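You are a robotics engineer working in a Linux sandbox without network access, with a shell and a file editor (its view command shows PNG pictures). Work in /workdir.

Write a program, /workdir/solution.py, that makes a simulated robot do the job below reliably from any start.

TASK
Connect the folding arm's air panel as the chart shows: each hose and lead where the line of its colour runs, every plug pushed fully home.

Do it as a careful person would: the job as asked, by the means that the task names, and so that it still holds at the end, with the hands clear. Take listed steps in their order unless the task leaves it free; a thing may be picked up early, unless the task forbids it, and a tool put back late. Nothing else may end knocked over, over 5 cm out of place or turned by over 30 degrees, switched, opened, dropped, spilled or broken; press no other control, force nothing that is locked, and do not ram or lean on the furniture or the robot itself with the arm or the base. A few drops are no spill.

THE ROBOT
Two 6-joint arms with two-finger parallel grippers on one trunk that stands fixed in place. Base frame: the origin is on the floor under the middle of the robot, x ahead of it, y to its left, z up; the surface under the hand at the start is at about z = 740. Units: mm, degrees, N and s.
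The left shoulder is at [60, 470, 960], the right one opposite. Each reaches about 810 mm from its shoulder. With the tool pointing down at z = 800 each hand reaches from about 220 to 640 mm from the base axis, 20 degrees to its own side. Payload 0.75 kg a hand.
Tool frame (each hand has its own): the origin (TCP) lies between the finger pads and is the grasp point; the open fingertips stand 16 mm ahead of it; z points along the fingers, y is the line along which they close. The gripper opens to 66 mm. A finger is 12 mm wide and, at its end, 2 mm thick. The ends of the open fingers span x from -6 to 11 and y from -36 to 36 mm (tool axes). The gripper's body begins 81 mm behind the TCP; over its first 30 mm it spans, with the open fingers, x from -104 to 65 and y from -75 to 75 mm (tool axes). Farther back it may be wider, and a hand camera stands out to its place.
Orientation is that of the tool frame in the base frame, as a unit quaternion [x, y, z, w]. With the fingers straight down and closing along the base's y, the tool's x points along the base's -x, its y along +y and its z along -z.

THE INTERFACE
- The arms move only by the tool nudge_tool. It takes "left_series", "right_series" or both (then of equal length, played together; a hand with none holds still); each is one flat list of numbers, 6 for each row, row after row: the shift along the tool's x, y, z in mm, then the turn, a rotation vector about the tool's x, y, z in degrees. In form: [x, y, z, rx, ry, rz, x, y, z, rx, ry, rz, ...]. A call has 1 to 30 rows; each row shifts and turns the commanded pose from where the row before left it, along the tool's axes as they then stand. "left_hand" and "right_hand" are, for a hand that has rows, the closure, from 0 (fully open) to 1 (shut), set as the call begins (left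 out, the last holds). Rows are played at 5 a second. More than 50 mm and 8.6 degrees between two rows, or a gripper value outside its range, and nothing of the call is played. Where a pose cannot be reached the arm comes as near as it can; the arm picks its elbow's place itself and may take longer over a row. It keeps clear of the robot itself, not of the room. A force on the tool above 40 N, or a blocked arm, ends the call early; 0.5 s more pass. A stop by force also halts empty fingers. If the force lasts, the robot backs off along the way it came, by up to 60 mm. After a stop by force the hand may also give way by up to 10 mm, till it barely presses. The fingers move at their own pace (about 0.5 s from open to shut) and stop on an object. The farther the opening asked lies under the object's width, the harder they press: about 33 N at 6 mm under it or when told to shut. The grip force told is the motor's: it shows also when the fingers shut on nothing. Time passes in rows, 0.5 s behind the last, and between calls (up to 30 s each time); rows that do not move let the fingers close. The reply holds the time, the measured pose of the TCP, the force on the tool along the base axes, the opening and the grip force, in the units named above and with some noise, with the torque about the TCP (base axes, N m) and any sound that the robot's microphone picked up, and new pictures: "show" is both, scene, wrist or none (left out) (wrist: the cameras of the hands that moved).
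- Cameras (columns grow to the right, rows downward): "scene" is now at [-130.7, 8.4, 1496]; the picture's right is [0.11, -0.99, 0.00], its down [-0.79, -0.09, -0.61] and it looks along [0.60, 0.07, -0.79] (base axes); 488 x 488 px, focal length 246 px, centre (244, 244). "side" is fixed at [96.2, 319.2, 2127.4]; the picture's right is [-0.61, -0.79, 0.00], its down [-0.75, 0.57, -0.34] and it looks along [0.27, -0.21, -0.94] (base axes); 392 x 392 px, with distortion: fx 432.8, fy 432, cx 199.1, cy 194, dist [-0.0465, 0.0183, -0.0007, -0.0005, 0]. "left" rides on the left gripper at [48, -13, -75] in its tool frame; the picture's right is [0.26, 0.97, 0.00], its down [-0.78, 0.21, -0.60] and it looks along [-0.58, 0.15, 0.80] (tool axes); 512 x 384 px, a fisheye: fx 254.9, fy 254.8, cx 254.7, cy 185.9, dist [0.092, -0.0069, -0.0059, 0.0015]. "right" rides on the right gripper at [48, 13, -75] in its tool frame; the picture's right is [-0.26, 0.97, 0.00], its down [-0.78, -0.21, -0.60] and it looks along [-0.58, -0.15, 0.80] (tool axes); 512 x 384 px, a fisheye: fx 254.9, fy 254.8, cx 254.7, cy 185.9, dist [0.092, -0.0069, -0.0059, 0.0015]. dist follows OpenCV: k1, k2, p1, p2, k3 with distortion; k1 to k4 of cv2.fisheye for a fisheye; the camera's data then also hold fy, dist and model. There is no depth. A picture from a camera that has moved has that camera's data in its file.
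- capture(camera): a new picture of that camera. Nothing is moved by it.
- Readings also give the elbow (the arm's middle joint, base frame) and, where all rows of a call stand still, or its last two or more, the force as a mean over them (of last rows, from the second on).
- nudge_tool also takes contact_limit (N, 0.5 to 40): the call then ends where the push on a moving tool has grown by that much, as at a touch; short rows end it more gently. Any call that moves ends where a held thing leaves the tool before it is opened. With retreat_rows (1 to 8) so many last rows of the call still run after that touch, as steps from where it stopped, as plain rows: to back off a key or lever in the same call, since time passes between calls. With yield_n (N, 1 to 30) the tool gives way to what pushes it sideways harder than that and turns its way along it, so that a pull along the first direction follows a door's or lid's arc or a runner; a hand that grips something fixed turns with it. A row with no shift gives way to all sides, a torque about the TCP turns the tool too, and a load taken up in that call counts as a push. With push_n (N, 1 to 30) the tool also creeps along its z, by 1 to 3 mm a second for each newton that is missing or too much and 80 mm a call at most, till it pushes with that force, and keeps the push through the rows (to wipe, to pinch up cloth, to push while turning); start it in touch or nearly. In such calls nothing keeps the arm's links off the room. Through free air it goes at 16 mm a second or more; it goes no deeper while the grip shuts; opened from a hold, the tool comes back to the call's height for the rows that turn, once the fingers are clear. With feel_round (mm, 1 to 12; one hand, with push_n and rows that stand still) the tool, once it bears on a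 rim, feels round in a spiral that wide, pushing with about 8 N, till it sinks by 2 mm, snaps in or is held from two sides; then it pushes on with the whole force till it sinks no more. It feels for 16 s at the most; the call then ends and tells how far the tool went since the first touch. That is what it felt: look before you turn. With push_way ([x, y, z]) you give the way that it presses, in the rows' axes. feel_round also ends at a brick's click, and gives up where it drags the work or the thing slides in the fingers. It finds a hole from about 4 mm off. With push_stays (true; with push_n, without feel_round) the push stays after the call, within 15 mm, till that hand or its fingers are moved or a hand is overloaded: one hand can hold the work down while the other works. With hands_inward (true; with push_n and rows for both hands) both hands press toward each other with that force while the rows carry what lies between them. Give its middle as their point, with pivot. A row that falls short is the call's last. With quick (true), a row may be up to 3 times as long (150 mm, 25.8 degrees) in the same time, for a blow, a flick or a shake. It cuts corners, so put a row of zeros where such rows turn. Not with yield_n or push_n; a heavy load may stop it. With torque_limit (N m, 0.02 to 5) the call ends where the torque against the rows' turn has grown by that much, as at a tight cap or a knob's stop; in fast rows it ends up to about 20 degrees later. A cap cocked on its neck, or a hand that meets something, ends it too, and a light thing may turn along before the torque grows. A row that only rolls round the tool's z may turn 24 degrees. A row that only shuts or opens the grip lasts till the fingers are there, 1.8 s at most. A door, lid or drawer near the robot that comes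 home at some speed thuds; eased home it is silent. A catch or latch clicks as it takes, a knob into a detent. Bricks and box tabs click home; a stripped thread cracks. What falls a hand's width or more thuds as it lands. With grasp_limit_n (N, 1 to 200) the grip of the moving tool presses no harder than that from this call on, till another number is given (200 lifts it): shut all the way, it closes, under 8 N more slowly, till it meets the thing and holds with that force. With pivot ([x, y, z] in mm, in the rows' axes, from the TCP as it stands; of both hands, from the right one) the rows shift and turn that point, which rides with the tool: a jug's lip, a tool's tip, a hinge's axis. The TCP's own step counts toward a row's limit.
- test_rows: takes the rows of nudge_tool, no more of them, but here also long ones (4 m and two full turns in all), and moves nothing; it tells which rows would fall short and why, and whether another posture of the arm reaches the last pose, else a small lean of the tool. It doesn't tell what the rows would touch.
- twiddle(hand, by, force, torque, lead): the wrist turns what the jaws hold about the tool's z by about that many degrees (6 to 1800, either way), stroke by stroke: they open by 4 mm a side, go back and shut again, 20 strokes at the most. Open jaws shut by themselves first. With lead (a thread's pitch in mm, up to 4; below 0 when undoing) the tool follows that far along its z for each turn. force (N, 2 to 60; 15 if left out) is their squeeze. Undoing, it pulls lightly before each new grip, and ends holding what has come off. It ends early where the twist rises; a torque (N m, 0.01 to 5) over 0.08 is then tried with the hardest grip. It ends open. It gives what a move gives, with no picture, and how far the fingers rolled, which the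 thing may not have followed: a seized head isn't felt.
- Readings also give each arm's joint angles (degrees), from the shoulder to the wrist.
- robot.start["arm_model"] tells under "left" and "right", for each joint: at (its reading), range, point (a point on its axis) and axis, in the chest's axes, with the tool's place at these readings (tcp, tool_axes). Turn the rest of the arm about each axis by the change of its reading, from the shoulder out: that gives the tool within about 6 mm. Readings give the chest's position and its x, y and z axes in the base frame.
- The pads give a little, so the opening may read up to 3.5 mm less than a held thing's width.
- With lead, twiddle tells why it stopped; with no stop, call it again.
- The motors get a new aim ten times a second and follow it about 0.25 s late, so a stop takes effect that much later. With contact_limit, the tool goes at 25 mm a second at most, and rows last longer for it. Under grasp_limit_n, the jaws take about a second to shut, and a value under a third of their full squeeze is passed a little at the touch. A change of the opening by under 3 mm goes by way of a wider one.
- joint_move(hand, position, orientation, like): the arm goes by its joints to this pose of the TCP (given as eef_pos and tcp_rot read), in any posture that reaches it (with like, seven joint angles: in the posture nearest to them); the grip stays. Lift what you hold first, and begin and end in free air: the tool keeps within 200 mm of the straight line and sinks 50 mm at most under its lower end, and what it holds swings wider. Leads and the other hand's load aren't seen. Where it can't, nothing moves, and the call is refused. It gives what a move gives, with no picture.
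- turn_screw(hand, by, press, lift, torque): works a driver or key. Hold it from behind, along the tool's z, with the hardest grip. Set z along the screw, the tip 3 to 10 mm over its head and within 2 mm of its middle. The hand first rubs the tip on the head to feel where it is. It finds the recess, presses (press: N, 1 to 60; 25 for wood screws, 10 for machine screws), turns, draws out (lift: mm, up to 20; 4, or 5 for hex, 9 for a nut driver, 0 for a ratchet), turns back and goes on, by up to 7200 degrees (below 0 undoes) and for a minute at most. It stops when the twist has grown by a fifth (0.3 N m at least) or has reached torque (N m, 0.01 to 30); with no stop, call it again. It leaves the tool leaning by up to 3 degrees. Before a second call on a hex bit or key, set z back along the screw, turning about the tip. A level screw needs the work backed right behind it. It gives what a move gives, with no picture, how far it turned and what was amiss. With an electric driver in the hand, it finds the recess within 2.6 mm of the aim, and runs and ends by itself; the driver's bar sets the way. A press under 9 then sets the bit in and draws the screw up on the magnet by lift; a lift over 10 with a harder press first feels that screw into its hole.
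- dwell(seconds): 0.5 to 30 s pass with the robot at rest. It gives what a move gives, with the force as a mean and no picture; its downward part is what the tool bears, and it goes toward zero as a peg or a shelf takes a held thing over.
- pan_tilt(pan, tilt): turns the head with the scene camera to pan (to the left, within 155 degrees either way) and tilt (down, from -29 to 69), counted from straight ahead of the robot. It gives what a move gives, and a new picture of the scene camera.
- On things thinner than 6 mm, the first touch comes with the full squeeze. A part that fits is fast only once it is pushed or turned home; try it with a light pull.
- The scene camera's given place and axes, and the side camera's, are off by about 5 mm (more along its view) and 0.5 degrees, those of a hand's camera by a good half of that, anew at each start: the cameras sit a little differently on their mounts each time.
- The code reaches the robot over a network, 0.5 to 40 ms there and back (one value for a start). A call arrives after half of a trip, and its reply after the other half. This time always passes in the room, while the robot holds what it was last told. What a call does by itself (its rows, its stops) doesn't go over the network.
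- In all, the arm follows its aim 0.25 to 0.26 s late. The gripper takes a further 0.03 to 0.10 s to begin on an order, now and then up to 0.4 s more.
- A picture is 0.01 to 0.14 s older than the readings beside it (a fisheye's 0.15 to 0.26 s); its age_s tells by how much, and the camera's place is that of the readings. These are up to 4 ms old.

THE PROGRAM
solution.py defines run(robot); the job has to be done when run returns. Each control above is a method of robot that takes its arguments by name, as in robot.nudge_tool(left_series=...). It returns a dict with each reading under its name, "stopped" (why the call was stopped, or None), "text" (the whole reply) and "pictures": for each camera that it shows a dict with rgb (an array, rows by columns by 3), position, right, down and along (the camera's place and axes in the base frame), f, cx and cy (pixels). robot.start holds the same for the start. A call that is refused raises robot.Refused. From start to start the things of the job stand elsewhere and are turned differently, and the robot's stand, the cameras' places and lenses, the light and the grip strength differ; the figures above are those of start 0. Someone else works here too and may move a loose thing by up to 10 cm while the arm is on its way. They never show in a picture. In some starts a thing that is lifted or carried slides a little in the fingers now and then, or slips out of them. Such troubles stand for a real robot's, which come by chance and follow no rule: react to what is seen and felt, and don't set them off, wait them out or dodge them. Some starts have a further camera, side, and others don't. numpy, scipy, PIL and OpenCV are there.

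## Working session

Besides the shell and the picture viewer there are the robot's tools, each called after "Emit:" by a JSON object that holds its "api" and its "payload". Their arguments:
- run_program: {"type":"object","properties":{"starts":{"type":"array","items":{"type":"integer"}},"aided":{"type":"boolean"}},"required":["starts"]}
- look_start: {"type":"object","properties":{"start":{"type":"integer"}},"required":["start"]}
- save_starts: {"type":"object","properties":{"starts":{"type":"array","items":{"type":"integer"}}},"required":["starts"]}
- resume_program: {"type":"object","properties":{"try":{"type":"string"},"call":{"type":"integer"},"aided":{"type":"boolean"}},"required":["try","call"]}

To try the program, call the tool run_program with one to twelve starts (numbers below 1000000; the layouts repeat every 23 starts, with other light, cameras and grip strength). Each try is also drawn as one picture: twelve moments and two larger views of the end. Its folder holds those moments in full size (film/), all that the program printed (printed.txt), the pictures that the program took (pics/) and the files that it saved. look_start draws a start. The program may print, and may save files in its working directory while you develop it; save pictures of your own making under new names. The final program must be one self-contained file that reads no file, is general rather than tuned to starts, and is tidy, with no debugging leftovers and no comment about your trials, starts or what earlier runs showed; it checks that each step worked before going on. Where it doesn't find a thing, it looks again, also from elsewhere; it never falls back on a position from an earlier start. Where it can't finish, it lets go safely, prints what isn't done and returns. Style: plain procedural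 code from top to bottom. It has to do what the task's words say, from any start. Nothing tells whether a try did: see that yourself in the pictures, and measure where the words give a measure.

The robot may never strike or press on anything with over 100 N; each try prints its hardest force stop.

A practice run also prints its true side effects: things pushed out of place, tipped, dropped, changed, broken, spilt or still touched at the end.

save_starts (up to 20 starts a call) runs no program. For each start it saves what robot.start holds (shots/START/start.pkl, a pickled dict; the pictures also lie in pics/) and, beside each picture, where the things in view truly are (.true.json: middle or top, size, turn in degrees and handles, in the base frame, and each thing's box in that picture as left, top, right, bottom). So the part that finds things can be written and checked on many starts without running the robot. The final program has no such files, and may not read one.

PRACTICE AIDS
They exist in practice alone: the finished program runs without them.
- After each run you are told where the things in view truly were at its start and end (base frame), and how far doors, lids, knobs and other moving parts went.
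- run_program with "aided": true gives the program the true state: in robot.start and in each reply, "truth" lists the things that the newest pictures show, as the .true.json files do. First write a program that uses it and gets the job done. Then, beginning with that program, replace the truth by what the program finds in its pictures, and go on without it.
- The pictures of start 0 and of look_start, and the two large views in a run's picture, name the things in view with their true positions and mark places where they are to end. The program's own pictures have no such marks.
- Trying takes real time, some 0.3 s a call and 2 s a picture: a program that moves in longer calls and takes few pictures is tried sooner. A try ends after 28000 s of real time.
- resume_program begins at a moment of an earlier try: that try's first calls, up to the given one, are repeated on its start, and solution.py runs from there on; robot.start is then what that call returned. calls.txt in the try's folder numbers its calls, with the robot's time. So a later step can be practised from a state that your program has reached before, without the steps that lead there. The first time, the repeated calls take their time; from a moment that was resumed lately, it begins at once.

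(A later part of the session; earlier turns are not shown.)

```bash
cd /workdir; sed -n 520,1010p solution.py
```

```text
def grounded(plug, eye):
    """A plug that seems sunk into the table, brought nearer to the eye till it lies on it: flat, or on its pin."""
    lying = plug if rise_of(plug["axis"]) < -15 else with_rise(plug, 0.0)
    return plug if middle_of(plug)[2] > resting_height(lying) else at_height(lying, eye, resting_height(lying))


def refit_loose(view, plug):
    """Find a loose plug again, whether it lies flat or its cable holds its tail up."""
    fits = []
    for rise in (0.0, -12.0, -24.0, -36.0):
        guess = with_rise(plug, rise)
        guess = at_height(guess, view["position"], max(resting_height(guess), middle_of(plug)[2] - 4))
        fits.append(refit_plug(view, guess, own_axes(guess["axis"]), np.array([6, 6, 3]), np.array([1, 5, 16])))
    return max(fits, key=lambda fit: fit["share"] - 0.001 * abs(rise_of(fit["axis"])))


def merit(view, plug):
    """How surely a fitted plug is one: above 1 for a clear one."""
    colour, face, axis = plug["colour"], plug["face"], plug["axis"]
    filled = cover(view, colour, face[None], axis[None], 1.5)[0]
    return plug["share"] + 0.4 * min(filled, 0.7) + 0.15 * min(pointing(view, colour, face, axis), 1.2)


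def plug_among(view, colour, middles, axes, raised):
    """The plug that fits the best of many guessed poses, with its merit."""
    scores = cover(view, colour, middles + BARREL / 2 * axes, axes, 2.0) if len(middles) else [0]
    if max(scores) < 0.3:
        return {"merit": 0}
    middle, axis = middles[np.argmax(scores)], axes[np.argmax(scores)]
    if pointing(view, colour, middle + BARREL / 2 * axis, axis) < 0:
        axis = -axis
    guess = {"colour": colour, "face": middle + BARREL / 2 * axis, "axis": axis}
    plug = refit_plug(view, guess, own_axes(axis), np.array([6, 4, 3 if raised else 1.5]), np.array([1, 12 if raised else 3, 8]))
    return dict(plug, merit=merit(view, plug) - 0.06 * raised)


def find_bars(view, colour):
    """The places on the table and the headings at which a view shows a bar of a colour as thick as a plug."""
    radius = KIND[colour]["radius"]
    grid = level_grid(view["position"] * LEVEL + (TABLE_Z + radius) * UP, 330, 2.5)
    top = read(likeness(view, colour), project(view, grid))
    headings, scores = np.arange(0, 180, 15.0), []
    for heading in headings:
        along, across, _ = np.moveaxis(level_grid(np.zeros(3), 18, 2.5) @ turn("z", heading), -1, 0)
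        strips = [(np.abs(along) < 12) & (np.abs(across - at) < width)
                  for at, width in ((0, radius - 1), (radius + 5, 2), (-radius - 5, 2))]
        inside, *sides = (cv2.filter2D(top, -1, strip / strip.sum()) for strip in strips)
        scores.append(inside - 0.7 * np.maximum(*sides) - 0.3 * np.minimum(*sides))
    best = cv2.GaussianBlur(np.max(scores, axis=0), (0, 0), 1)
    peaks = (best > 0.38) & (best == cv2.dilate(best, np.ones((7, 7))))
    return zip(grid[peaks], headings[np.argmax(scores, axis=0)[peaks]])


def find_plugs(view, colour, possible):
    """The loose plugs of a colour in a hand camera's view. possible(points, eye) tells where one may be seen."""
    eye, plugs = view["position"], []
    for place, seen_heading in find_bars(view, colour):
        for heights, slopes in (([0], [0]), ([5, 12], [-18, -36]), ([25, 45], [0, -20, -40])):
            shift, heading, height, slope = lattice([-6.0, 0, 6], np.r_[-24:25:12, 156:205:12], heights, slopes)
            axes = direction(seen_heading + heading, slope)
            middles = place + (eye - place) / (eye - place)[2] * height[:, None] + shift[:, None] * axes
            allowed = possible(middles, eye)
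            plug = plug_among(view, colour, middles[allowed], axes[allowed], heights[0] > 0)
            if plug["merit"] > 0.92 and possible(middle_of(plug), eye):
                plugs.append(plug)
            if plug["merit"] > 1.2:
                break
    plugs.sort(key=lambda plug: -plug["merit"])
    rays = [unit(middle_of(plug) - eye) for plug in plugs]
    return [plug for k, plug in enumerate(plugs) if all(length(np.cross(middle_of(plug) - eye, ray)) > 12 for ray in rays[:k])]


# ---------------------------------------------------------------- panel
# The panel's pose is the x and y of its socket COIL and its turn about z.

SOCKET_Z = TABLE_Z + 44.5
# Places of the sockets on the panel, from COIL: toward the back, toward the left.
SOCKETS = {"COIL": (0, 0), "B": (0, 64), "A": (0, 112), "P": (0, 160), "OUT": (0, 238.2),
           "ARM": (122.6, -8.2), "HOME": (122.6, 33.8), "BEAM": (122.6, 75.8),
           "UP": (122.6, 174), "SW": (122.6, 231), "DOWN": (122.6, 288)}


def on_panel(panel, back, left, z=SOCKET_Z):
    return np.array([panel[0], panel[1], z]) + np.stack([back, left, 0 * back], -1) @ turn("z", panel[2]).T


def in_panel(panel, points):
    return (points - [panel[0], panel[1], 0]) @ turn("z", panel[2])


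def socket_place(panel, name):
    return on_panel(panel, *SOCKETS[name])


def ring_map(view, centre, reach, step):
    """For each point of a level grid: how well the edges round it run like those of a socket's rings."""
    top = read(view["image"], project(view, level_grid(centre, reach, step)))
    top = cv2.GaussianBlur(top, (0, 0), 0.5 / step)
    gx, gy = (cv2.Sobel(top, cv2.CV_32F, *order) / (8 * step) for order in ((1, 0), (0, 1)))
    energy = (gx * gx + gy * gy).sum(2) + 60
    y, x, _ = np.moveaxis(level_grid(np.zeros(3), 12, step), -1, 0)
    r = np.hypot(x, y) + 1e-6
    weight = np.exp(-(r - 9.4)**2 / 1.5) + 1.5 * np.exp(-((r - 4.6) / 1.8)**4)
    weight /= weight.sum() * r**2
    return (cv2.filter2D((gx * gx - gy * gy).sum(2) / energy, -1, weight * (x * x - y * y))
            + cv2.filter2D((2 * gx * gy).sum(2) / energy, -1, weight * 2 * x * y))


def find_rings(view, centre, reach, step):
    """The pixels at the middle of all that looks like a socket."""
    score = ring_map(view, centre, reach, step)
    grid = level_grid(centre, reach, step)
    peaks = (score > 0.4) & (score == cv2.dilate(score, np.ones((21, 21))))
    i, j = np.nonzero(peaks[1:-1, 1:-1]) + np.ones((2, 1), int)
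    fine = [(c - a) / np.maximum(2 * (2 * score[i, j] - a - c), 1e-6)
            for a, c in ((score[i - 1, j], score[i + 1, j]), (score[i, j - 1], score[i, j + 1]))]
    pixels = project(view, grid[i, j] + step * np.stack(fine + [0 * i], -1))
    return pixels[in_picture(view, pixels, 6)]


def match_rings(view, places, rings, doubt):
    """The likeliest pairing of sockets with rings, for a view whose pose is in doubt by so much."""
    expected = project(view, places)
    slopes = np.stack([project(moved_view(view, 0.01 * e), places) - expected for e in np.eye(6)], -1) / 0.01
    gaps = rings[None] - expected[:, None]
    best = (0.0, [])
    for first in np.ndindex(*gaps.shape[:2]):
        change, spread, pairs, merit, pair = np.zeros(6), np.diag(doubt**2), [], 0.0, first
        while True:
            scatter = slopes @ spread @ slopes.transpose(0, 2, 1) + 2.0**2 * np.eye(2)
            left = gaps - (slopes @ change)[:, None]
            surprise = np.einsum("srj,sjk,srk->sr", left, np.linalg.inv(scatter), left)
            for socket, ring in pairs:
                surprise[socket], surprise[:, ring] = np.inf, np.inf
            if pairs:
                pair = np.unravel_index(surprise.argmin(), surprise.shape)
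            if surprise[pair] > 14:
                break
            gain = spread @ slopes[pair[0]].T @ np.linalg.inv(scatter[pair[0]])
            change, spread = change + gain @ left[pair], spread - gain @ slopes[pair[0]] @ spread
            merit += 15 - surprise[pair]
            pairs.append(pair)
        best = max(best, (merit, pairs))
    return best[1]


def locate(view, panel, names, doubt):
    """Correct a view's pose by the sockets that it shows. Gives the view and the pixels of those sockets."""
    doubt, change, seen = np.array(doubt, float), np.zeros(6), {}
    for share, step in ((1.0, 0.8), (0.3, 0.55)):
        moved = moved_view(view, change)
        near = [name for name in names if in_picture(moved, project(moved, socket_place(panel, name)), -90 * share)]
        places = np.array([socket_place(panel, name) for name in near]).reshape(-1, 3)
        rings = find_rings(moved, on_panel(panel, 61, 140), 205, step)
        pairs = match_rings(moved, places, rings, share * doubt)
        if not pairs:
            break
        which, ring = np.array(pairs).T
        seen = {near[k]: rings[n] for k, n in pairs}
        change = least_squares(lambda x: np.r_[np.ravel(project(moved_view(view, x), places[which]) - rings[ring]) / 0.3,
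                                               x / doubt], change, loss="soft_l1").x
    return moved_view(view, change), seen


def shows_bare(job, view, socket):
    """Whether a view shows the rings of a socket with no plug in them."""
    place = socket_place(job["panel"], socket)
    return in_picture(view, project(view, place), 15) and ring_map(view, place, 16, 0.55)[22:-22, 22:-22].max() > 0.65


def calibrate(job):
    """Fit the panel's pose and the arms' offsets to all sockets that the hands' cameras have seen."""
    doubts = np.array([0.6, 0.6, 0.6, 3, 3, 3, 2, 2, 2, 0.3, 0.3, 0.3])

    def misfit(x):
        arms = dict(zip(SIGN, x[3:].reshape(2, 12)))
        parts = [arm / doubts for arm in arms.values()]
        for (side, given, q), rings in job["sightings"]:
            view = true_view(side, given, q, arms[side][:6], arms[side][6:])
            places = on_panel(x[:3], *np.array([SOCKETS[name] for name in rings]).T)
            size = np.linalg.norm(places - view["position"], axis=1, keepdims=True) / view["f"]
            parts.append(np.ravel((project(view, places) - list(rings.values())) * size) / np.sqrt(len(rings)) / 0.6)
        return np.concatenate(parts)

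    start = np.concatenate([job["panel"]] + [np.r_[job[side]["offset"], job[side]["mount"]] for side in SIGN])
    x = least_squares(misfit, start, loss="soft_l1", max_nfev=12).x
    job["panel"] = x[:3]
    for side, arm in zip(SIGN, x[3:].reshape(2, 12)):
        job[side]["offset"], job[side]["mount"] = arm[:6], arm[6:]


def guess_panel(view):
    """The panel's rough pose, from its yellow control box as the head sees it, or None."""
    grid = level_grid(np.array([550.0, 0, SOCKET_Z - 15]), 400, 4)
    yellow = read(likeness(view, "yellow"), project(view, grid)) > 0.6
    boxes = cv2.boxFilter(yellow.astype(np.float32), -1, (31, 15)) - cv2.boxFilter(yellow.astype(np.float32), -1, (61, 45))
    boxes = cv2.GaussianBlur(boxes, (0, 0), 2)
    middle = grid[np.unravel_index(boxes.argmax(), boxes.shape)]
    return np.r_[middle[:2] - SOCKETS["HOME"], 0] if boxes.max() > 0.25 else None


# ---------------------------------------------------------------- room to move
# Boxes on the table, in the panel's axes: from and to toward the back, from and to toward the left, top, and how
# far the front leans back for each mm of height.

PLATE = (-50, 175, -45, 322, 744, 0)
BLOCKS = [(-29, 22, -25, 305, 785, 0), (90, 153, -30, 305, 785, 0), (-18, 45, 265, 301, 800, 0)]
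# Balls that fill the hand, in the tool's axes: x, y, z, radius. A finger's y counts from its pad.
FINGER = np.array([[0, 1, 10, 4], [0, 4, -6, 8], [0, 8, -25, 13], [0, 13, -50, 19], [0, 17, -72, 22]])
BODY = np.array([[0, -50, -105, 26], [0, 0, -105, 26], [0, 50, -105, 26], [48, -13, -92, 20], [48, 13, -92, 20],
                 [-50, 0, -125, 24], [-88, -10, -122, 22], [-88, 10, -122, 22], [0, 0, -150, 36], [0, 0, -200, 40]])


def distance_to(panel, boxes, points):
    back, left, z = np.moveaxis(in_panel(panel, points)[..., None], -2, 0)
    near, far, right_end, left_end, top, slope = np.array(boxes, float).T
    gaps = np.maximum(near + slope * (z - TABLE_Z) - back, back - far), np.maximum(right_end - left, left - left_end), z - top
    return (np.sqrt(sum(gap.clip(0)**2 for gap in gaps)) + np.max(gaps, axis=0).clip(None, 0)).min(-1)


def standing(job):
    """The boxes of the panel's blocks, the chart and the plugs in their sockets."""
    return BLOCKS + job["chart"] + [(back - 8, back + 8, left - 8, left + 8, SOCKET_Z + BARREL + TAIL + 8, 0)
                                    for back, left in (SOCKETS[name] for name in job["plugged"])]


def clearance(job, place, axes, width):
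    """The room left round the hand at tool poses: to the panel, its plugs, the table and what stands about it.
    The fingers' ends need less, so that their room counts threefold."""
    finger = FINGER + [0, width / 2, 0, 0]
    balls = np.vstack([finger, finger * [1, -1, 1, 1], BODY])
    points = place[..., None, :] + balls[:, :3] @ np.swapaxes(axes, -1, -2)
    x, _, z = np.moveaxis(points, -1, 0)
    things = distance_to(job["panel"], standing(job), points)
    table = np.where(balls[:, 2] < -80, z - TABLE_Z, np.inf)
    own_stand = np.hypot((x - 180).clip(0), (z - 835).clip(0))
    far_side = np.hypot((735 - x).clip(0), (z - 850).clip(0))
    room = np.min([things, table, own_stand, far_side], axis=0) - balls[:, 3]
    return np.min(room * np.where(balls[:, 2] > -30, 3, 1), axis=-1)


def trouble(job, side, place, axes, width):
    """What speaks against coming down on tool poses from above: infinite where it can't be done."""
    cost = np.maximum(strain(inverse(side, place, axes)), strain(inverse(side, place + HOVER * UP, axes)))
    able = np.isfinite(cost)
    room = clearance(job, place[able], axes[able], width)
    cost[able] += np.where(room > -1, 8 * np.exp(-room / 7), np.inf)
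    return cost


def way_to(job, side, goal, height):
    """Postures on the way to one: the wrist turns evenly and the tool keeps at a height."""
    q = joints(job, side)
    (p0, p1), _ = forward(side, np.array([q, goal]))
    count = int(max(length(p1 - p0) / 30, np.abs(goal - q).max() / 7)) + 2
    shares = np.linspace(0, 1, count + 1)[1:, None]
    bulge = np.minimum(5 * np.minimum(shares, 1 - shares), 1) * min(length(p1 - p0) / 100 + count / 20, 1)
    line = p0 + shares * (p1 - p0)
    line += bulge * (height - line[:, 2:]).clip(0) * UP
    best = -np.inf, None
    for detour in (0, 40, 80):
        path = q + shares * (goal - q)
        for _ in range(6):
            path = np.array([nudged(side, *pair, 3) for pair in zip(path, line + bulge * [-detour, 0, detour / 3])])
            path[:, 2] = np.maximum(path[:, 2], JOINT_RANGE[0, 2] - 3)
        room = min(clearance(job, *forward(side, path), job[side]["width"]).min(), 15) - detour / 20
        best = max(best, (room, list(path)), key=lambda way: way[0])
    return best[1]


def travel(job, side, goal, height):
    """Go to a posture. Where the hand is held up, it goes back and tries a higher way. Gives the last stop, or None."""
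    for higher in (0, 70, 140):
        if not job[side]["sure"]:
            take_aim(job, side, joints(job, side))
        path = [joints(job, side)] + way_to(job, side, goal, height + higher)
        stop = follow(job, side, path[1:])
        if not stop:
            return None
        follow(job, side, path[np.argmin(length(np.array(path) - joints(job, side)))::-1])
        lift(job, side, 50)
    return stop


# ---------------------------------------------------------------- looking about

EYE, GAZE = np.array([48.0, 0, -75]), unit(np.array([-0.3, 0, 1]))
TABLE = level_grid(np.array([480.0, 0, TABLE_Z + 3]), 600, 5)[60:175]
ABOVE_CABLES = 980.0


def viewing(side, target, distance, off_heading, lean, roll):
    """Postures in which a hand's camera sees a place just above its fingers."""
    heading = bearing(target - shoulder(side)) + SIGN[side] * off_heading
    axes = leaning(heading, lean) @ turn("z", SIGN[side] * roll)
    return inverse(side, target - axes @ (EYE + distance * GAZE), axes)


def use_arm(job, side):
    """Park the other arm, so that this one has the table to itself."""
    for other in SIGN:
        if other != side and np.abs(joints(job, other) - PARKED).max() > 8:
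            park(job, other)


def swing_to(job, side, q):
    if not take_aim(job, side, q):
        travel(job, side, q, ABOVE_CABLES)


def park(job, side):
    travel(job, side, PARKED, ABOVE_CABLES)
    take_aim(job, side, PARKED)


def survey_panel(job, side):
    """Look at the sockets from postures that differ in each joint of the wrist. Gives the number of good views."""
    good = 0
    for look_from in ((240, 0, 15, 0), (240, -55, 40, 0), (240, 55, 45, 0), (230, 0, 20, 90), (230, 40, 40, 160),
                      (230, -35, 30, 130)):
        middle = on_panel(job["panel"], 50, 134)
        targets = middle + np.arange(20, 200, 20)[:, None] * unit((shoulder(side) - middle) * LEVEL)
        postures = [q for q in viewing(side, targets, *look_from) if q[2] > 50 and np.isfinite(strain(q))]
        if postures:
            swing_to(job, side, postures[0])
            view = look(job, side)
            doubt = (12, 12, 6, 3, 3, 3) if job["sightings"] else (30, 30, 6, 3, 3, 6)
            rings = locate(view, job["panel"], SOCKETS, doubt)[1]
            if len(rings) >= 4:
                job["sightings"].append((view["taken"], rings))
                calibrate(job)
                good += 1
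    swing_to(job, side, PARKED)
    return good


def find_panel(job):
    """Find the panel with the head, turning it if need be, and measure it with both hands."""
    for side in SIGN:
        swing_to(job, side, PARKED)
    for pan, tilt in ((0, 45), (15, 55), (-15, 35)):
        view = view_of(job["robot"].pan_tilt(pan=pan, tilt=tilt)["pictures"]["scene"])
        view["table"] = table_colour(view, job["left"]["table"])
        job["panel"], job["sightings"] = guess_panel(view), []
        if job["panel"] is not None and all(survey_panel(job, side) >= 3 for side in SIGN):
            return True
    return False


def loose_places(job, colour):
    """A test of where a loose plug may be seen: not through anything that stands there, nor before the like colour."""
    solid = BLOCKS + job["chart"] + [(-50, 145, -30, 327, 815, 0)] * (colour == "black")

    def possible(points, eye):
        x, y, z = np.moveaxis(points, -1, 0)
        rays = unit(eye - points)
        sight_lines = points[..., None, :] + np.arange(0, 70, 12)[:, None] * rays[..., None, :]
        clear = distance_to(job["panel"], solid, sight_lines).min(-1) > -7
        for anchor in anchors(job, colour):
            clear &= (length(np.cross(anchor + BARREL / 2 * UP - eye, rays)) > 15) & (length(points - anchor) < 400)
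        return clear & (x > 190) & (x < 790) & (np.abs(y) < 650) & (z > TABLE_Z - 8) & (z < 830)

    return possible


def note_cables(job, view):
    """Mark on a map of the table where cables lie, as far as the view shows it."""
    pixels = project(view, TABLE)
    seen = in_picture(view, pixels) & (length(TABLE - view["position"]) < 450)
    seen &= read(likeness(view, "black"), pixels) < 0.2
    for colour, marks in job["cables"].items():
        marks[seen] = read(likeness(view, colour), pixels)[seen] > 0.4


def look_down(job, target):
    """Take a picture of a place on the table with the arm that does so at most ease."""
    off_heading, lean = lattice([-40, -20, 0, 20, 40], [0, 15, 30, 45])
    ways = []
    for side in SIGN:
        postures = viewing(side, target, 290, off_heading, lean, 0)
        cost = strain(postures) + (lean / 20)**2 + (off_heading / 30)**2 + length(target - shoulder(side)) / 100
        cost += 100 * (clearance(job, *forward(side, postures), 66) < 20)
        ways.append((cost.min(), side, postures[cost.argmin()]))
    cost, side, q = min(ways)
    if cost > 100:
        return None
    use_arm(job, side)
    job[side]["width"] = 66
    travel(job, side, q, ABOVE_CABLES)
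    view = look(job, side)
    note_cables(job, view)
    return view


def measure_chart(job, views):
    """Boxes round the two halves of the chart, from where the views show paper behind the panel."""
    back, left = np.meshgrid(np.arange(190.0, 350, 4), np.arange(-200.0, 520, 10))
    paper = np.zeros(back.shape, bool)
    for view in views:
        light = np.log((read(view["image"], project(view, on_panel(job["panel"], back, left, TABLE_Z))) + 4) / view["table"])
        paper |= (light[..., 2] - light[..., 0] > 0.08) & (light[..., 2] > 0)
    paper = ndimage.binary_opening(paper, np.ones((3, 4)))
    feet, lefts = back[0, paper.argmax(1)][paper.any(1)], left[paper.any(1), 0]
    if len(feet) > 15:
        at_foot = feet < np.percentile(feet, 25) + 35
        feet, lefts = feet[at_foot], lefts[at_foot]
        middle = (lefts[0] + lefts[-1]) / 2
        job["chart"] = [(np.median(feet[lefts < middle]), 500, middle - 220, middle, 1010, 0.45),
                        (np.median(feet[lefts >= middle]), 500, middle, middle + 220, 1010, 0.45)]


def search(job, colour, hint):
    """Look for the loose plugs of a colour from the hinted place outward, and give those of each view."""
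    x, y = lattice([290, 420, 550, 660], np.arange(-420, 421, 210))
    targets = sorted(np.stack([x, y, TABLE_Z + 0 * x], -1), key=lambda target: length(target - hint))
    targets = [target for target in targets if all(length(target - anchor) < 300 for anchor in anchors(job, colour))]
    for target in [hint * LEVEL + TABLE_Z * UP] + targets:
        view = look_down(job, target)
        plugs = find_plugs(view, colour, loose_places(job, colour)) if view else []
        yield plugs


# ---------------------------------------------------------------- planning
# A grip is (about, bank, lean): the fingers lean toward the pin (about 0) or the cable (about 180) with the camera
# on top, and are banked about the plug's axis. Fingers that stand askew turn the plug their way as they shut.
# Only a plug held at a good lean toward its pin can be plugged in.

HOVER, GAP = 70.0, 8.0
LEANS = (45, 37, 29, 22, 5, -10)
GRIPS = [(about, bank, lean) for about in (0, 20, -20, 38, -38, 180, 145, -145) for bank in (0, 12, -12, 22, -22)
         for lean in LEANS if abs(bank) < 20 or about % 180 == 0]
LEANED = (0, 0, 47)
# The corner of the fingers that is lowest when they hold a plug upright.
FINGERTIP = np.array([11.0, 0, 16])
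# The cost of plugging in above which a better grip is worth the trouble.
AWKWARD = 7.0


def way_up(axes):
    """The steepest direction in which open fingers come clear of what lies between them."""
    return unit(UP - axes[..., 2, 1:2] * axes[..., 1])


def grip_pose(plug, style):
    """The tool's pose for a grip: so far back that the face stands out, and so high that both fingers fit."""
    about, bank, lean = style
    axis, radius = plug["axis"], KIND[plug["colour"]]["radius"]
    axes = own_axes(axis) @ turn("x", bank) @ leaning(about, lean) @ turn("z", 180)
    place = middle_of(plug) - 4.5 * (abs(about) < 90) * axis - (16 - radius) * axes[..., 2]
    return place + (radius + GAP) * np.sin(np.radians(abs(bank))) * way_up(axes), axes


def grip_width(colour, style):
    skew = np.radians(style[0])
    return 2 * (KIND[colour]["radius"] / abs(np.cos(skew)) + GAP) + 14 * abs(np.tan(skew))


def grip_cost(job, side, plugs, style):
    """What speaks against gripping plugs, given by arrays of poses, in a style."""
    about, bank, lean = style
    awkward = 8 * np.sin(np.radians(about))**2 + (bank / 6)**2 + 1.5 * (lean < 0)
    return trouble(job, side, *grip_pose(plugs, style), grip_width(plugs["colour"], style)) + awkward


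def winding(side, q, plugs, style):
    """What speaks against carrying a plug from a posture to places: the more the wrist turns, the more cable it winds up."""
    change = inverse(side, *grip_pose(plugs, style)) - q
    return ((change[..., 3] + change[..., 5]) / 150)**4


def some(plugs, which):
    return dict(plugs, face=plugs["face"][which], axis=plugs["axis"][which])


def seen_from(place, axes, plug):
    return dict(plug, face=(plug["face"] - place) @ axes, axis=plug["axis"] @ axes)


def carried_by(place, axes, held):
    return dict(held, face=place + axes @ held["face"], axis=axes @ held["axis"])


def lies_low(plug):
    """Whether the fingers may go down on the table or the panel's plate beside a plug."""
    return middle_of(plug)[2] < TABLE_Z + KIND[plug["colour"]]["radius"] + 6


def grip_angle(held):
    """The angle between a held plug and the fingers."""
    return np.degrees(np.arctan2(held["axis"][0], held["axis"][2]))
```

```bash
cd /workdir; sed -n 1010,1502p solution.py
```

```text
    return np.degrees(np.arctan2(held["axis"][0], held["axis"][2]))


def lying_grip(held):
    """The grip in which a held plug lies flat, as nearly as the table lets the hand lean."""
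    angle = grip_angle(held)
    return (0, 0, min(90 - angle, LEANED[2])) if angle > 0 else (180, 0, min(-90 - angle, LEANED[2]))


def upright_pose(held, face, heading):
    """Tool poses that stand a held plug upright with its face at a place."""
    axes = leaning(heading, grip_angle(held))
    return face - axes @ held["face"], axes


def anchors(job, colour):
    """The places of the sockets in which a cable is fast."""
    return [socket_place(job["panel"], name) for name in WIRING[colour] if name in job["plugged"]]


def best_heading(job, side, held, socket):
    """The cost and the heading of the best way to put a held plug into a socket. The hand keeps out of the cable's
    loop, and brings a first plug so that the cable bends toward the socket's open side."""
    headings, angle = np.arange(-180.0, 180.0, 4.0), grip_angle(held)
    target, fast = socket_place(job["panel"], socket), anchors(job, held["colour"])
    cost = trouble(job, side, *upright_pose(held, target, headings), 2 * KIND[held["colour"]]["radius"] + 10)
    for anchor in fast:
        cost += 3 * (direction(headings) @ unit(target - anchor)).clip(0)**6
    best = np.argmin(cost + ((headings / 60)**2 if fast else ((headings - OPEN_SIDE[socket][1]) / 20)**2))
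    fit = 15 < angle < 77 and (held["face"] - FINGERTIP) @ held["axis"] > 0
    return cost[best] + (((angle - 45) / 14)**2 if fit else np.inf), headings[best]


def usual_hold(colour, lean):
    """The pose in the hand of a plug that was gripped at a lean."""
    sample = {"colour": colour, "face": np.zeros(3), "axis": direction(0.0)}
    return seen_from(*grip_pose(sample, (0, 0, lean)), sample)


def free_places(job, plug):
    """Poses on the table that a plug's cable lets it take, the cost of each, and how far each turns the plug
    from pointing away from its anchor."""
    colour = plug["colour"]
    anchor = (anchors(job, colour) + [plug["face"] - 150 * plug["axis"]])[0]
    x, y, heading = lattice(np.arange(250, 680, 20), np.arange(-460, 461, 20), np.arange(0, 360, 15))
    middles, axes = np.stack([x, y, TABLE_Z + KIND[colour]["radius"] + 0 * x], -1), direction(heading)
    away = (middles - anchor) * LEVEL
    turned = np.degrees(np.arccos(np.clip(np.sum(unit(away) * axes, -1), -1, 1)))
    cable = length(away) + turned / 2 - np.clip(length((middle_of(plug) - anchor) * LEVEL), 170, 210)
    fit = np.nonzero(cable < 90)[0]
    room = np.min([distance_to(job["panel"], [PLATE] + job["chart"], middles[fit] + k * axes[fit])
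                   for k in (-45, 0, 25)], axis=0)
    fit, room = fit[room > 15], room[room > 15]
    others = sum(marks for name, marks in job["cables"].items() if name != colour)
    crowd = ndimage.gaussian_filter(np.float32(others), 4)[tuple(np.int32((middles[fit] - TABLE[0, 0])[:, :2].T / 5))]
    cost = (4 * np.exp(-(room - 15) / 15) + np.exp(cable[fit] / 35) + 60 * crowd
            + length(middles[fit] - middle_of(plug)) / 120)
    return some({"colour": colour, "face": middles + BARREL / 2 * axes, "axis": axes}, fit), cost, turned[fit]


def plan_for(job, plug, socket):
    """The cheapest plan for a plug: the arm, its grip and the way. That is straight to the socket, by a place where
    the fingers lean over, or to a place where the plug is left for another grip."""
    takings = {(side, style): grip_cost(job, side, some(plug, None), style)[0] for side in SIGN for style in GRIPS}
    for place, side, style in job["failures"]:
        takings[side, style] += 7 * (length(place - middle_of(plug)) < 20)
    endings = {(side, lean): best_heading(job, side, usual_hold(plug["colour"], lean), socket)[0]
               for side in SIGN for lean in LEANS}
    plans = [(cost + endings[side, style[2]], side, style, "straight", None)
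             for (side, style), cost in takings.items() if abs(style[0]) < 90]
    if min(plans)[0] > AWKWARD:
        places, costs, turned = free_places(job, plug)
        natural, retaking = turned < 20, np.full(len(costs), np.inf)
        retaking[natural] = np.min([endings[side, 37] + grip_cost(job, side, some(places, natural), (0, 0, lean))
                                    for side in SIGN for lean in (22, 5)], axis=0)
        leaving = costs + 2 * retaking + 16 + 30 * (length(middle_of(places) - middle_of(plug)) < 60)
        for side in SIGN:
            leaning_over = costs + grip_cost(job, side, places, LEANED) + min(endings[side, 29], endings[side, 37] + 2, endings[side, 45] + 3)
            for way, about, totals in (("lean", 0, leaning_over + turned / 90 + 3), ("leave", 0, leaving), ("leave", 180, leaving)):
                best = np.argsort(totals)[:200]
                for lean in LEANS * (len(best) > 0):
                    taking, style = min((takings[side, style], style) for style in GRIPS
                                        if style[2] == lean and (abs(style[0]) < 90) == (about == 0))
                    there = some(places, best), (about, 0, lean)
                    cost = totals[best] + grip_cost(job, side, *there) + winding(side, inverse(side, *grip_pose(plug, style)), *there)
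                    plans.append((cost.min() + taking, side, style, way, some(places, best[cost.argmin()])))
    return dict(zip(("cost", "side", "style", "way", "via"), min(plans, key=lambda plan: plan[0])), plug=plug, socket=socket)


def resting_place(job, side, held, near):
    """A free place on the table, near another, at which the hand can lay down a plug and lean over."""
    places, costs, turned = free_places(job, near)
    costs += grip_cost(job, side, places, lying_grip(held)).clip(0, 900)
    costs += turned / 30 + winding(side, joints(job, side), places, lying_grip(held))
    costs += grip_cost(job, side, places, LEANED).clip(0, 30) * (grip_angle(held) > 0)
    return some(places, costs.argmin())


# ---------------------------------------------------------------- handling

ABOVE_PLUGS, HANGING = 870.0, 1000.0
# Where a socket's hole is felt for, from where it is seen: along the hand's heading and across it.
SEEKING = [(-0.7, 0), (-2.7, 0), (1.3, 0), (-0.7, 2.2), (-0.7, -2.2), (-5, 0), (3.5, 0)]


def holds(job, side, colour):
    return -3.5 < opening(job, side) - 2 * KIND[colour]["radius"] < 1.5


def between_fingers(job, side, plug):
    held = seen_from(*tool(job, side), plug)
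    axis = unit(held["axis"] * [1, 0, 1])
    return dict(held, face=middle_of(held) * [1, 0, 1] + BARREL / 2 * axis, axis=axis)


def refit_held(job, side, view, held):
    """The pose of a plug in the fingers, as the picture shows it."""
    (place, axes), colour = tool(job, side), held["colour"]
    view = dict(view, position=(view["position"] - place) @ axes, axes=axes.T @ view["axes"])
    rough = refit_plug(view, held, turn("y", grip_angle(held)), np.array([3, 2, 8]), np.array([3, 3, 1]))
    middle, fits = middle_of(rough), []
    for start in turn("y", np.arange(-18, 19, 6)) @ rough["axis"]:
        fits.append(fit_plug(view, colour, middle + BARREL / 2 * start, start,
                             lambda face, axis: np.r_[(axis - start) / 0.08, (face - BARREL / 2 * axis - middle) / 3]))
    best = max(fits, key=lambda fit: fit["share"] - 0.006 * abs(grip_angle(fit) - grip_angle(held)))
    axis = unit(best["axis"] * [1, 0, 1])
    if best["share"] < 0.35:
        return dict(held, share=best["share"])
    return dict(best, axis=axis, face=best["face"] + KIND[colour]["pin"] * (best["axis"] - axis))


def let_go(job, side, width, back=25):
    """Open the fingers, draw them back along their length and go up."""
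    grip(job, side, width)
    place, axes = tool(job, side)
    slide(job, side, place - back * axes[:, 2] + 10 * UP, axes, step=12)
    lift(job, side, 55)


def take(job, side, held):
    """Shut the fingers on a plug that lies between them and lift it. Gives its pose in the hand, or None."""
    colour = held["colour"]
    grip(job, side, 0, grasp_limit_n=200)
    if holds(job, side, colour):
        lift(job, side, 50)
        if holds(job, side, colour):
            return refit_held(job, side, look(job, side), held)
    let_go(job, side, 2 * (KIND[colour]["radius"] + GAP))
    return None


def hover(job, side, plug, style):
    """Bring the open hand over a plug. Gives the plug as it is seen from there, or None."""
    use_arm(job, side)
    place, axes = grip_pose(plug, style)
    job[side]["width"] = 56
    if travel(job, side, inverse(side, place + HOVER * way_up(axes), axes), ABOVE_CABLES - 60):
        return None
    view, possible = look(job, side), loose_places(job, plug["colour"])
    near = find_plugs(view, plug["colour"], lambda points, eye: possible(points, eye) & (length(points - middle_of(plug)) < 28))
    plug = refit_loose(view, (near + [plug])[0])
    return grounded(plug, view["position"]) if near or merit(view, plug) > 1 else None


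def pick(job, side, plug, style):
    """From above a plug, grip it and lift it. Gives its pose in the hand, or None."""
    job[side]["width"] = grip_width(plug["colour"], style)
    place, axes = grip_pose(plug, style)
    settle(job, side, place + 22 * way_up(axes), axes, 2.5)
    view = look(job, side)
    plug = grounded(refit_plug(view, plug, own_axes(plug["axis"]), np.array([6, 6, 4]), np.array([1, 6, 12])), view["position"])
    if plug["share"] < 0.3:
        lift(job, side, HOVER)
        return None
    place, axes = grip_pose(plug, style)
    slide(job, side, place + 6 * way_up(axes), axes, learn=True)
    slide(job, side, place, axes, step=4, push=4 * lies_low(plug))
    bear_down(job, side, min(job["reading"][side + "_contact_force"][2], 3))
    return take(job, side, between_fingers(job, side, plug))


def set_down(job, side, held, there):
    """Bring a held plug down on the table. Tells whether it is still held."""
    axes = grip_pose(there, lying_grip(held))[1]
    place = middle_of(there) - axes @ middle_of(held)
    stop = travel(job, side, inverse(side, place + 50 * UP, axes), ABOVE_PLUGS - 20)
    if not stop and holds(job, side, held["colour"]):
        slide(job, side, place + 8 * UP, axes, learn=True)
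        slide(job, side, place, axes, step=4, push=3)
    return not stop and holds(job, side, held["colour"])


def flat_in_fingers(job, side, held):
    """The pose of a held plug that has sunk flat on the table."""
    plug = carried_by(*tool(job, side), held)
    return dict(plug, face=plug["face"] * LEVEL + middle_of(plug)[2] * UP, axis=unit(plug["axis"] * LEVEL))


def lean_over(job, side, held, socket):
    """Let a plug on the table turn in the loosened fingers while they lean over, and lift it again. If that isn't
    enough for the socket, it is gripped anew. Gives its pose in the hand, or None."""
    grip(job, side, 0, grasp_limit_n=2)
    plug = flat_in_fingers(job, side, held)
    leans = np.linspace(lying_grip(held)[2], LEANED[2], 7)[1:]
    follow(job, side, [inverse(side, *grip_pose(plug, (0, 0, lean))) for lean in leans], push=3)
    view = look(job, side)
    held = max((refit_held(job, side, view, guess) for guess in (between_fingers(job, side, plug), held)),
               key=lambda fit: fit["share"])
    if holds(job, side, held["colour"]) and best_heading(job, side, held, socket)[0] > AWKWARD:
        plug = flat_in_fingers(job, side, held)
        job[side]["width"] = 2 * KIND[held["colour"]]["radius"] + 3
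        slide(job, side, *grip_pose(plug, LEANED), push=3)
        held = between_fingers(job, side, plug)
    return take(job, side, held)


def socket_as_seen(job, view, socket, otherwise):
    """Where a socket lies for the arm that took a picture, whatever error that arm has left."""
    free = [name for name in SOCKETS if name not in job["plugged"]]
    better, rings = locate(view, job["panel"], free, (3, 3, 1.5, 0.7, 0.7, 0.7))
    place = view["position"] + view["axes"] @ better["axes"].T @ (socket_place(job["panel"], socket) - better["position"])
    return place if socket in rings or len(rings) >= 3 else otherwise


def press(job, side, rim=np.inf):
    """Push a plug harder and harder till it snaps home, unless the tool stays above a rim. Tells whether it snapped."""
    for force in (9, 13, 16, 19, 22, 25, 28):
        stop = bear_down(job, side, force)
        if stop or "snap" in job["heard"] or (force > 14 and tool(job, side)[0][2] > rim):
            break
    bear_down(job, side, 0)
    return "snap" in job["heard"]


def pull_out(job, side, face):
    """Pull at a plug, and twist it to and fro about its face, till it comes out. Tells whether it did."""
    popped, low = job["popped"], tool(job, side)[0][2]

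    def is_out():
        return "pop" in job["heard"] or tool(job, side)[0][2] > low + 12

    stop = any(bear_down(job, side, -force) or is_out() for force in (10, 15, 16))
    q, aim, (place, axes) = joints(job, side), job[side]["aim"], tool(job, side)
    for twist in turn("z", np.array([8, -8] * 5 + [0])):
        stop = stop or send(job, side, [aim + inverse(side, face + twist @ (place - face), twist @ axes) - q]) or is_out()
    job["popped"] = popped
    return is_out()


def push_home(job, side, held, target, heading):
    """Lower an upright plug on to a place and press it in. Tells whether it snapped."""
    pin = KIND[held["colour"]]["pin"]
    place, axes = upright_pose(held, target + pin * UP, heading)
    job["heard"] = ""
    for height in (10, 6, 3, 3, 3, 3):
        slide(job, side, place + height * UP, axes, learn=True)
        if height == 3 and length((tool(job, side)[0] - place) * LEVEL) < 1.1:
            break
    if not slide(job, side, place - 2 * UP, axes, step=3):
        press(job, side, place[2] - 0.35 * pin)
    return "snap" in job["heard"]


def open_place(job, socket, distance):
    """A place on the free side of a socket; it changes a little with each plug that was trailed there."""
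    heading = OPEN_SIDE[socket][0] + (0.0, 20.0, -20.0)[job["trailed"].count(socket) % 3]
    return (socket_place(job["panel"], socket) + distance * direction(heading)) * LEVEL


def trail(job, side, held, socket):
    """Lift a first plug till its cable hangs free, and lay the other end down on the socket's open side."""
    place = open_place(job, socket, 230)
    job["hints"][held["colour"]] = open_place(job, socket, 170)
    job["trailed"].append(socket)
    headings = np.arange(-180.0, 180.0, 6.0)
    high, low = (inverse(side, *upright_pose(held, place + z * UP, headings)) for z in (HANGING, ABOVE_PLUGS + 10))
    best = np.argmin(strain(high).clip(0, 99) + strain(low).clip(0, 99) + ((headings - OPEN_SIDE[socket][1]) / 20)**2)
    stop = travel(job, side, high[best], HANGING)
    job["reading"] = job["robot"].dwell(seconds=1.5)
    return stop or slide(job, side, *forward(side, low[best]), step=22)


def plug_in(job, side, held, socket):
    """Carry a held plug to a socket and push it home. Gives whether it is home and its last pose in the hand."""
    colour, target = held["colour"], socket_place(job["panel"], socket)
    pin = KIND[colour]["pin"]
    cost, heading = best_heading(job, side, held, socket)
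    if not np.isfinite(cost):
        return False, held
    stop = None if anchors(job, colour) else trail(job, side, held, socket)
    stop = stop or travel(job, side, inverse(side, *upright_pose(held, target + (pin + 42) * UP, heading)), ABOVE_PLUGS)
    for tries, off in enumerate([None] + SEEKING):
        if stop or not holds(job, side, colour):
            break
        view = look(job, side)
        held, target = refit_held(job, side, view, held), socket_as_seen(job, view, socket, target)
        if (tries > 1 and held["share"] < 0.35) or not np.isfinite(best_heading(job, side, held, socket)[0]):
            break
        if off and push_home(job, side, held, target + turn("z", heading)[:, :2] @ off, heading):
            let_go(job, side, 2 * KIND[colour]["radius"] + 12, 120)
            return True, held
        if off:
            lift(job, side, max(target[2] + pin + 6 - carried_by(*tool(job, side), held)["face"][2], 0))
        slide(job, side, *upright_pose(held, target + (pin + 15) * UP, heading), learn=True)
    lift(job, side, 50)
    return False, held


def grip_standing(job, colour, socket):
    """Grip the plug that may stand in a socket, and note whether there is one. Gives the arm and the plug's pose in
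    its hand, which is None if it wasn't gripped."""
    held, face = usual_hold(colour, 45), socket_place(job["panel"], socket)
    without = dict(job, plugged=job["plugged"].keys() - {socket})
    cost, heading, side = min(best_heading(without, side, held, socket) + (side,) for side in SIGN)
    place, axes = upright_pose(held, face + 3 * UP, heading)
    use_arm(job, side)
    job[side]["width"] = width = 2 * (KIND[colour]["radius"] + GAP)
    if not np.isfinite(cost) or travel(job, side, inverse(side, place - 90 * axes[:, 2] + 20 * UP, axes), ABOVE_CABLES):
        return side, None
    if not shows_bare(job, look(job, side), socket):
        slide(job, side, place - 25 * axes[:, 2], axes, learn=True)
        settle(job, side, place, axes, 2)
        grip(job, side, 0, grasp_limit_n=200)
        if holds(job, side, colour):
            job["plugged"].setdefault(socket, False)
            job["heard"] = ""
            return side, between_fingers(job, side, {"colour": colour, "face": face, "axis": -UP})
    job["plugged"].pop(socket, None)
    let_go(job, side, width, 90)
    return side, None


# ---------------------------------------------------------------- the job

def new_job(robot):
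    """All that is known as the work goes on. "plugged" tells, for each socket with a plug in it, whether that snapped."""
    job = {"robot": robot, "reading": robot.start, "plugged": {}, "hints": {}, "failures": [], "trailed": [],
           "heard": "", "popped": False, "chart": [(200, 500, -150, 450, 1010, 0.45)],
           "cables": {colour: np.zeros(TABLE.shape[:2]) for colour in WIRING if colour != "black"}}
    for side in SIGN:
        job[side] = {"aim": read_joints(robot.start, side), "sure": False, "width": 66, "learnt": np.zeros((2, 6)),
                     "offset": np.zeros(6), "mount": np.zeros(6), "table": np.array([190.0, 175.0, 150.0])}
    return job


def survey_table(job):
    """Note where the chart stands and where the cables and their plugs lie."""
    places = ((210, 0), (110, -170), (-90, -130), (-130, 140), (-70, 400), (110, 440), (210, 290))
    views = [look_down(job, on_panel(job["panel"], back, left, TABLE_Z)) for back, left in places]
    measure_chart(job, [view for view in (views[0], views[-1]) if view])
    for colour in WIRING:
        plugs = [plug for view in views if view for plug in find_plugs(view, colour, loose_places(job, colour))]
        if plugs:
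            job["hints"][colour] = np.median([middle_of(plug) for plug in plugs], axis=0)


def bends_wrong(plug, other, socket):
    """Whether a first plug, rolled upright, would have the other on the side away from its socket's open side."""
    open_side, heading = OPEN_SIDE[socket]
    return np.cross(plug["axis"], other["face"] - plug["face"])[2] * (open_side - heading) > 0


def next_move(job, colour):
    """The plan for the loose plug of a colour that is best taken next, or None."""
    free = [name for name in WIRING[colour] if name not in job["plugged"]]
    plans = []
    for looks, plugs in enumerate(search(job, colour, job["hints"].get(colour, socket_place(job["panel"], free[0])))):
        known = [plan["plug"] for plan in plans]
        plans += [plan_for(job, plug, free[0]) for plug in plugs[:2]
                  if all(length(middle_of(plug) - middle_of(other)) > 25 for other in known)]
        able = [plan for plan in plans if plan["cost"] < 60]
        if able and (len(plans) >= len(free) or looks >= 2):
            return min(able, key=lambda plan: plan["cost"] + 14 * (len(free) - 1) * any(
                bends_wrong(plan["plug"], other["plug"], free[0]) for other in plans))
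    return None


def fetch(job, plan):
    """Pick up a plug, planning anew if it looks different from near by. Gives the plan and the held plug or None."""
    for alike in (0.9, 0.7):
        plug = hover(job, plan["side"], plan["plug"], plan["style"])
        if plug is None:
            break
        able = np.isfinite(grip_cost(job, plan["side"], some(plug, None), plan["style"])[0])
        if able and plug["axis"] @ plan["plug"]["axis"] > alike:
            return plan, pick(job, plan["side"], plug, plan["style"])
        anew = plan_for(job, plug, plan["socket"])
        if not np.isfinite(anew["cost"]):
            break
        plan = anew
    return plan, None


def press_in(job, colour, socket):
    """Press home a plug that may have been left standing in a socket."""
    side, held = grip_standing(job, colour, socket)
    if held:
        job["plugged"][socket] |= press(job, side)
        let_go(job, side, 2 * KIND[colour]["radius"] + 12, 120)


def lay_down(job, side, held, there):
    job["hints"][held["colour"]] = middle_of(there)
    set_down(job, side, held, there)
    let_go(job, side, 40)


def deliver(job, side, held, socket, near):
    """Plug in a held plug, or else lay it down on the table near a place."""
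    home, held = plug_in(job, side, held, socket)
    if home:
        job["plugged"][socket] = True
    elif holds(job, side, held["colour"]):
        lay_down(job, side, held, resting_place(job, side, held, near))
    else:
        press_in(job, held["colour"], socket)


def make_move(job, plan):
    """Take a plug and bring it on as planned."""
    plan, held = fetch(job, plan)
    side, plug, socket, via = plan["side"], plan["plug"], plan["socket"], plan["via"]
    job["hints"][plug["colour"]] = middle_of(plug)
    if held and plan["way"] == "leave":
        held = lay_down(job, side, held, via)
    elif held and (via or best_heading(job, side, held, socket)[0] > plan["cost"] + AWKWARD):
        via = via or resting_place(job, side, held, plug)
        job["hints"][plug["colour"]] = middle_of(via)
        held = set_down(job, side, held, via) and lean_over(job, side, held, socket)
    if held:
        deliver(job, side, held, socket, plug)
    if socket not in job["plugged"]:
        job["failures"].append((middle_of(plug), side, plan["style"]))


def redo(job, colour, socket):
    """Pull out a plug and put it in again. A cable's only plug is trailed anew, which moves its other end."""
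    side, held = grip_standing(job, colour, socket)
    if held and pull_out(job, side, socket_place(job["panel"], socket)):
        del job["plugged"][socket]
        lift(job, side, 50)
        deliver(job, side, held, socket, {"colour": colour, "face": open_place(job, socket, 170), "axis": direction(0.0)})
    elif held:
        job["plugged"][socket] |= press(job, side)
        let_go(job, side, 2 * KIND[colour]["radius"] + 12, 120)


def connect(job, colour):
    """Plug in both ends of one cable. Where the second can't be had, or fails time and again, the first is redone."""
    for again in range(3):
        if again and len(anchors(job, colour)) == 1:
            redo(job, colour, *job["plugged"].keys() & WIRING[colour])
        for _ in range(5):
            plan = len(anchors(job, colour)) < 2 and next_move(job, colour)
            if not plan:
                break
            make_move(job, plan)


def check_panel(job):
    """Look at the sockets from both sides for missing plugs, and see to those that never snapped. If a plug was heard
    to pop out and none is missing, press them all in."""
    views = [look_down(job, on_panel(job["panel"], 60, left)) for left in (40, 240)]
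    bare = [name for name in job["plugged"] if any(view and shows_bare(job, view, name) for view in views)]
    in_doubt = job["popped"] and not bare
    job.update(plugged={name: snapped for name, snapped in job["plugged"].items() if name not in bare}, popped=False)
    for colour, sockets in WIRING.items():
        for socket in sockets:
            if socket in job["plugged"] and (in_doubt or not job["plugged"][socket]):
                press_in(job, colour, socket)
            if socket in job["plugged"] and not job["plugged"][socket]:
                redo(job, colour, socket)


def missing(job):
    return [f"the {colour} plug in {name}" for colour in WIRING for name in WIRING[colour] if not job["plugged"].get(name)]


def run(robot):
    job = new_job(robot)
    if not find_panel(job):
        print("Not done: the panel wasn't found, so nothing is connected.")
        return
    survey_table(job)
    for _ in range(2):
        for colour in WIRING:
            connect(job, colour)
        check_panel(job)
        if not missing(job):
            break
    for side in SIGN:
        park(job, side)
    print("Not done: " + ", ".join(missing(job)) + "." if missing(job) else "All ten plugs are home.")
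```

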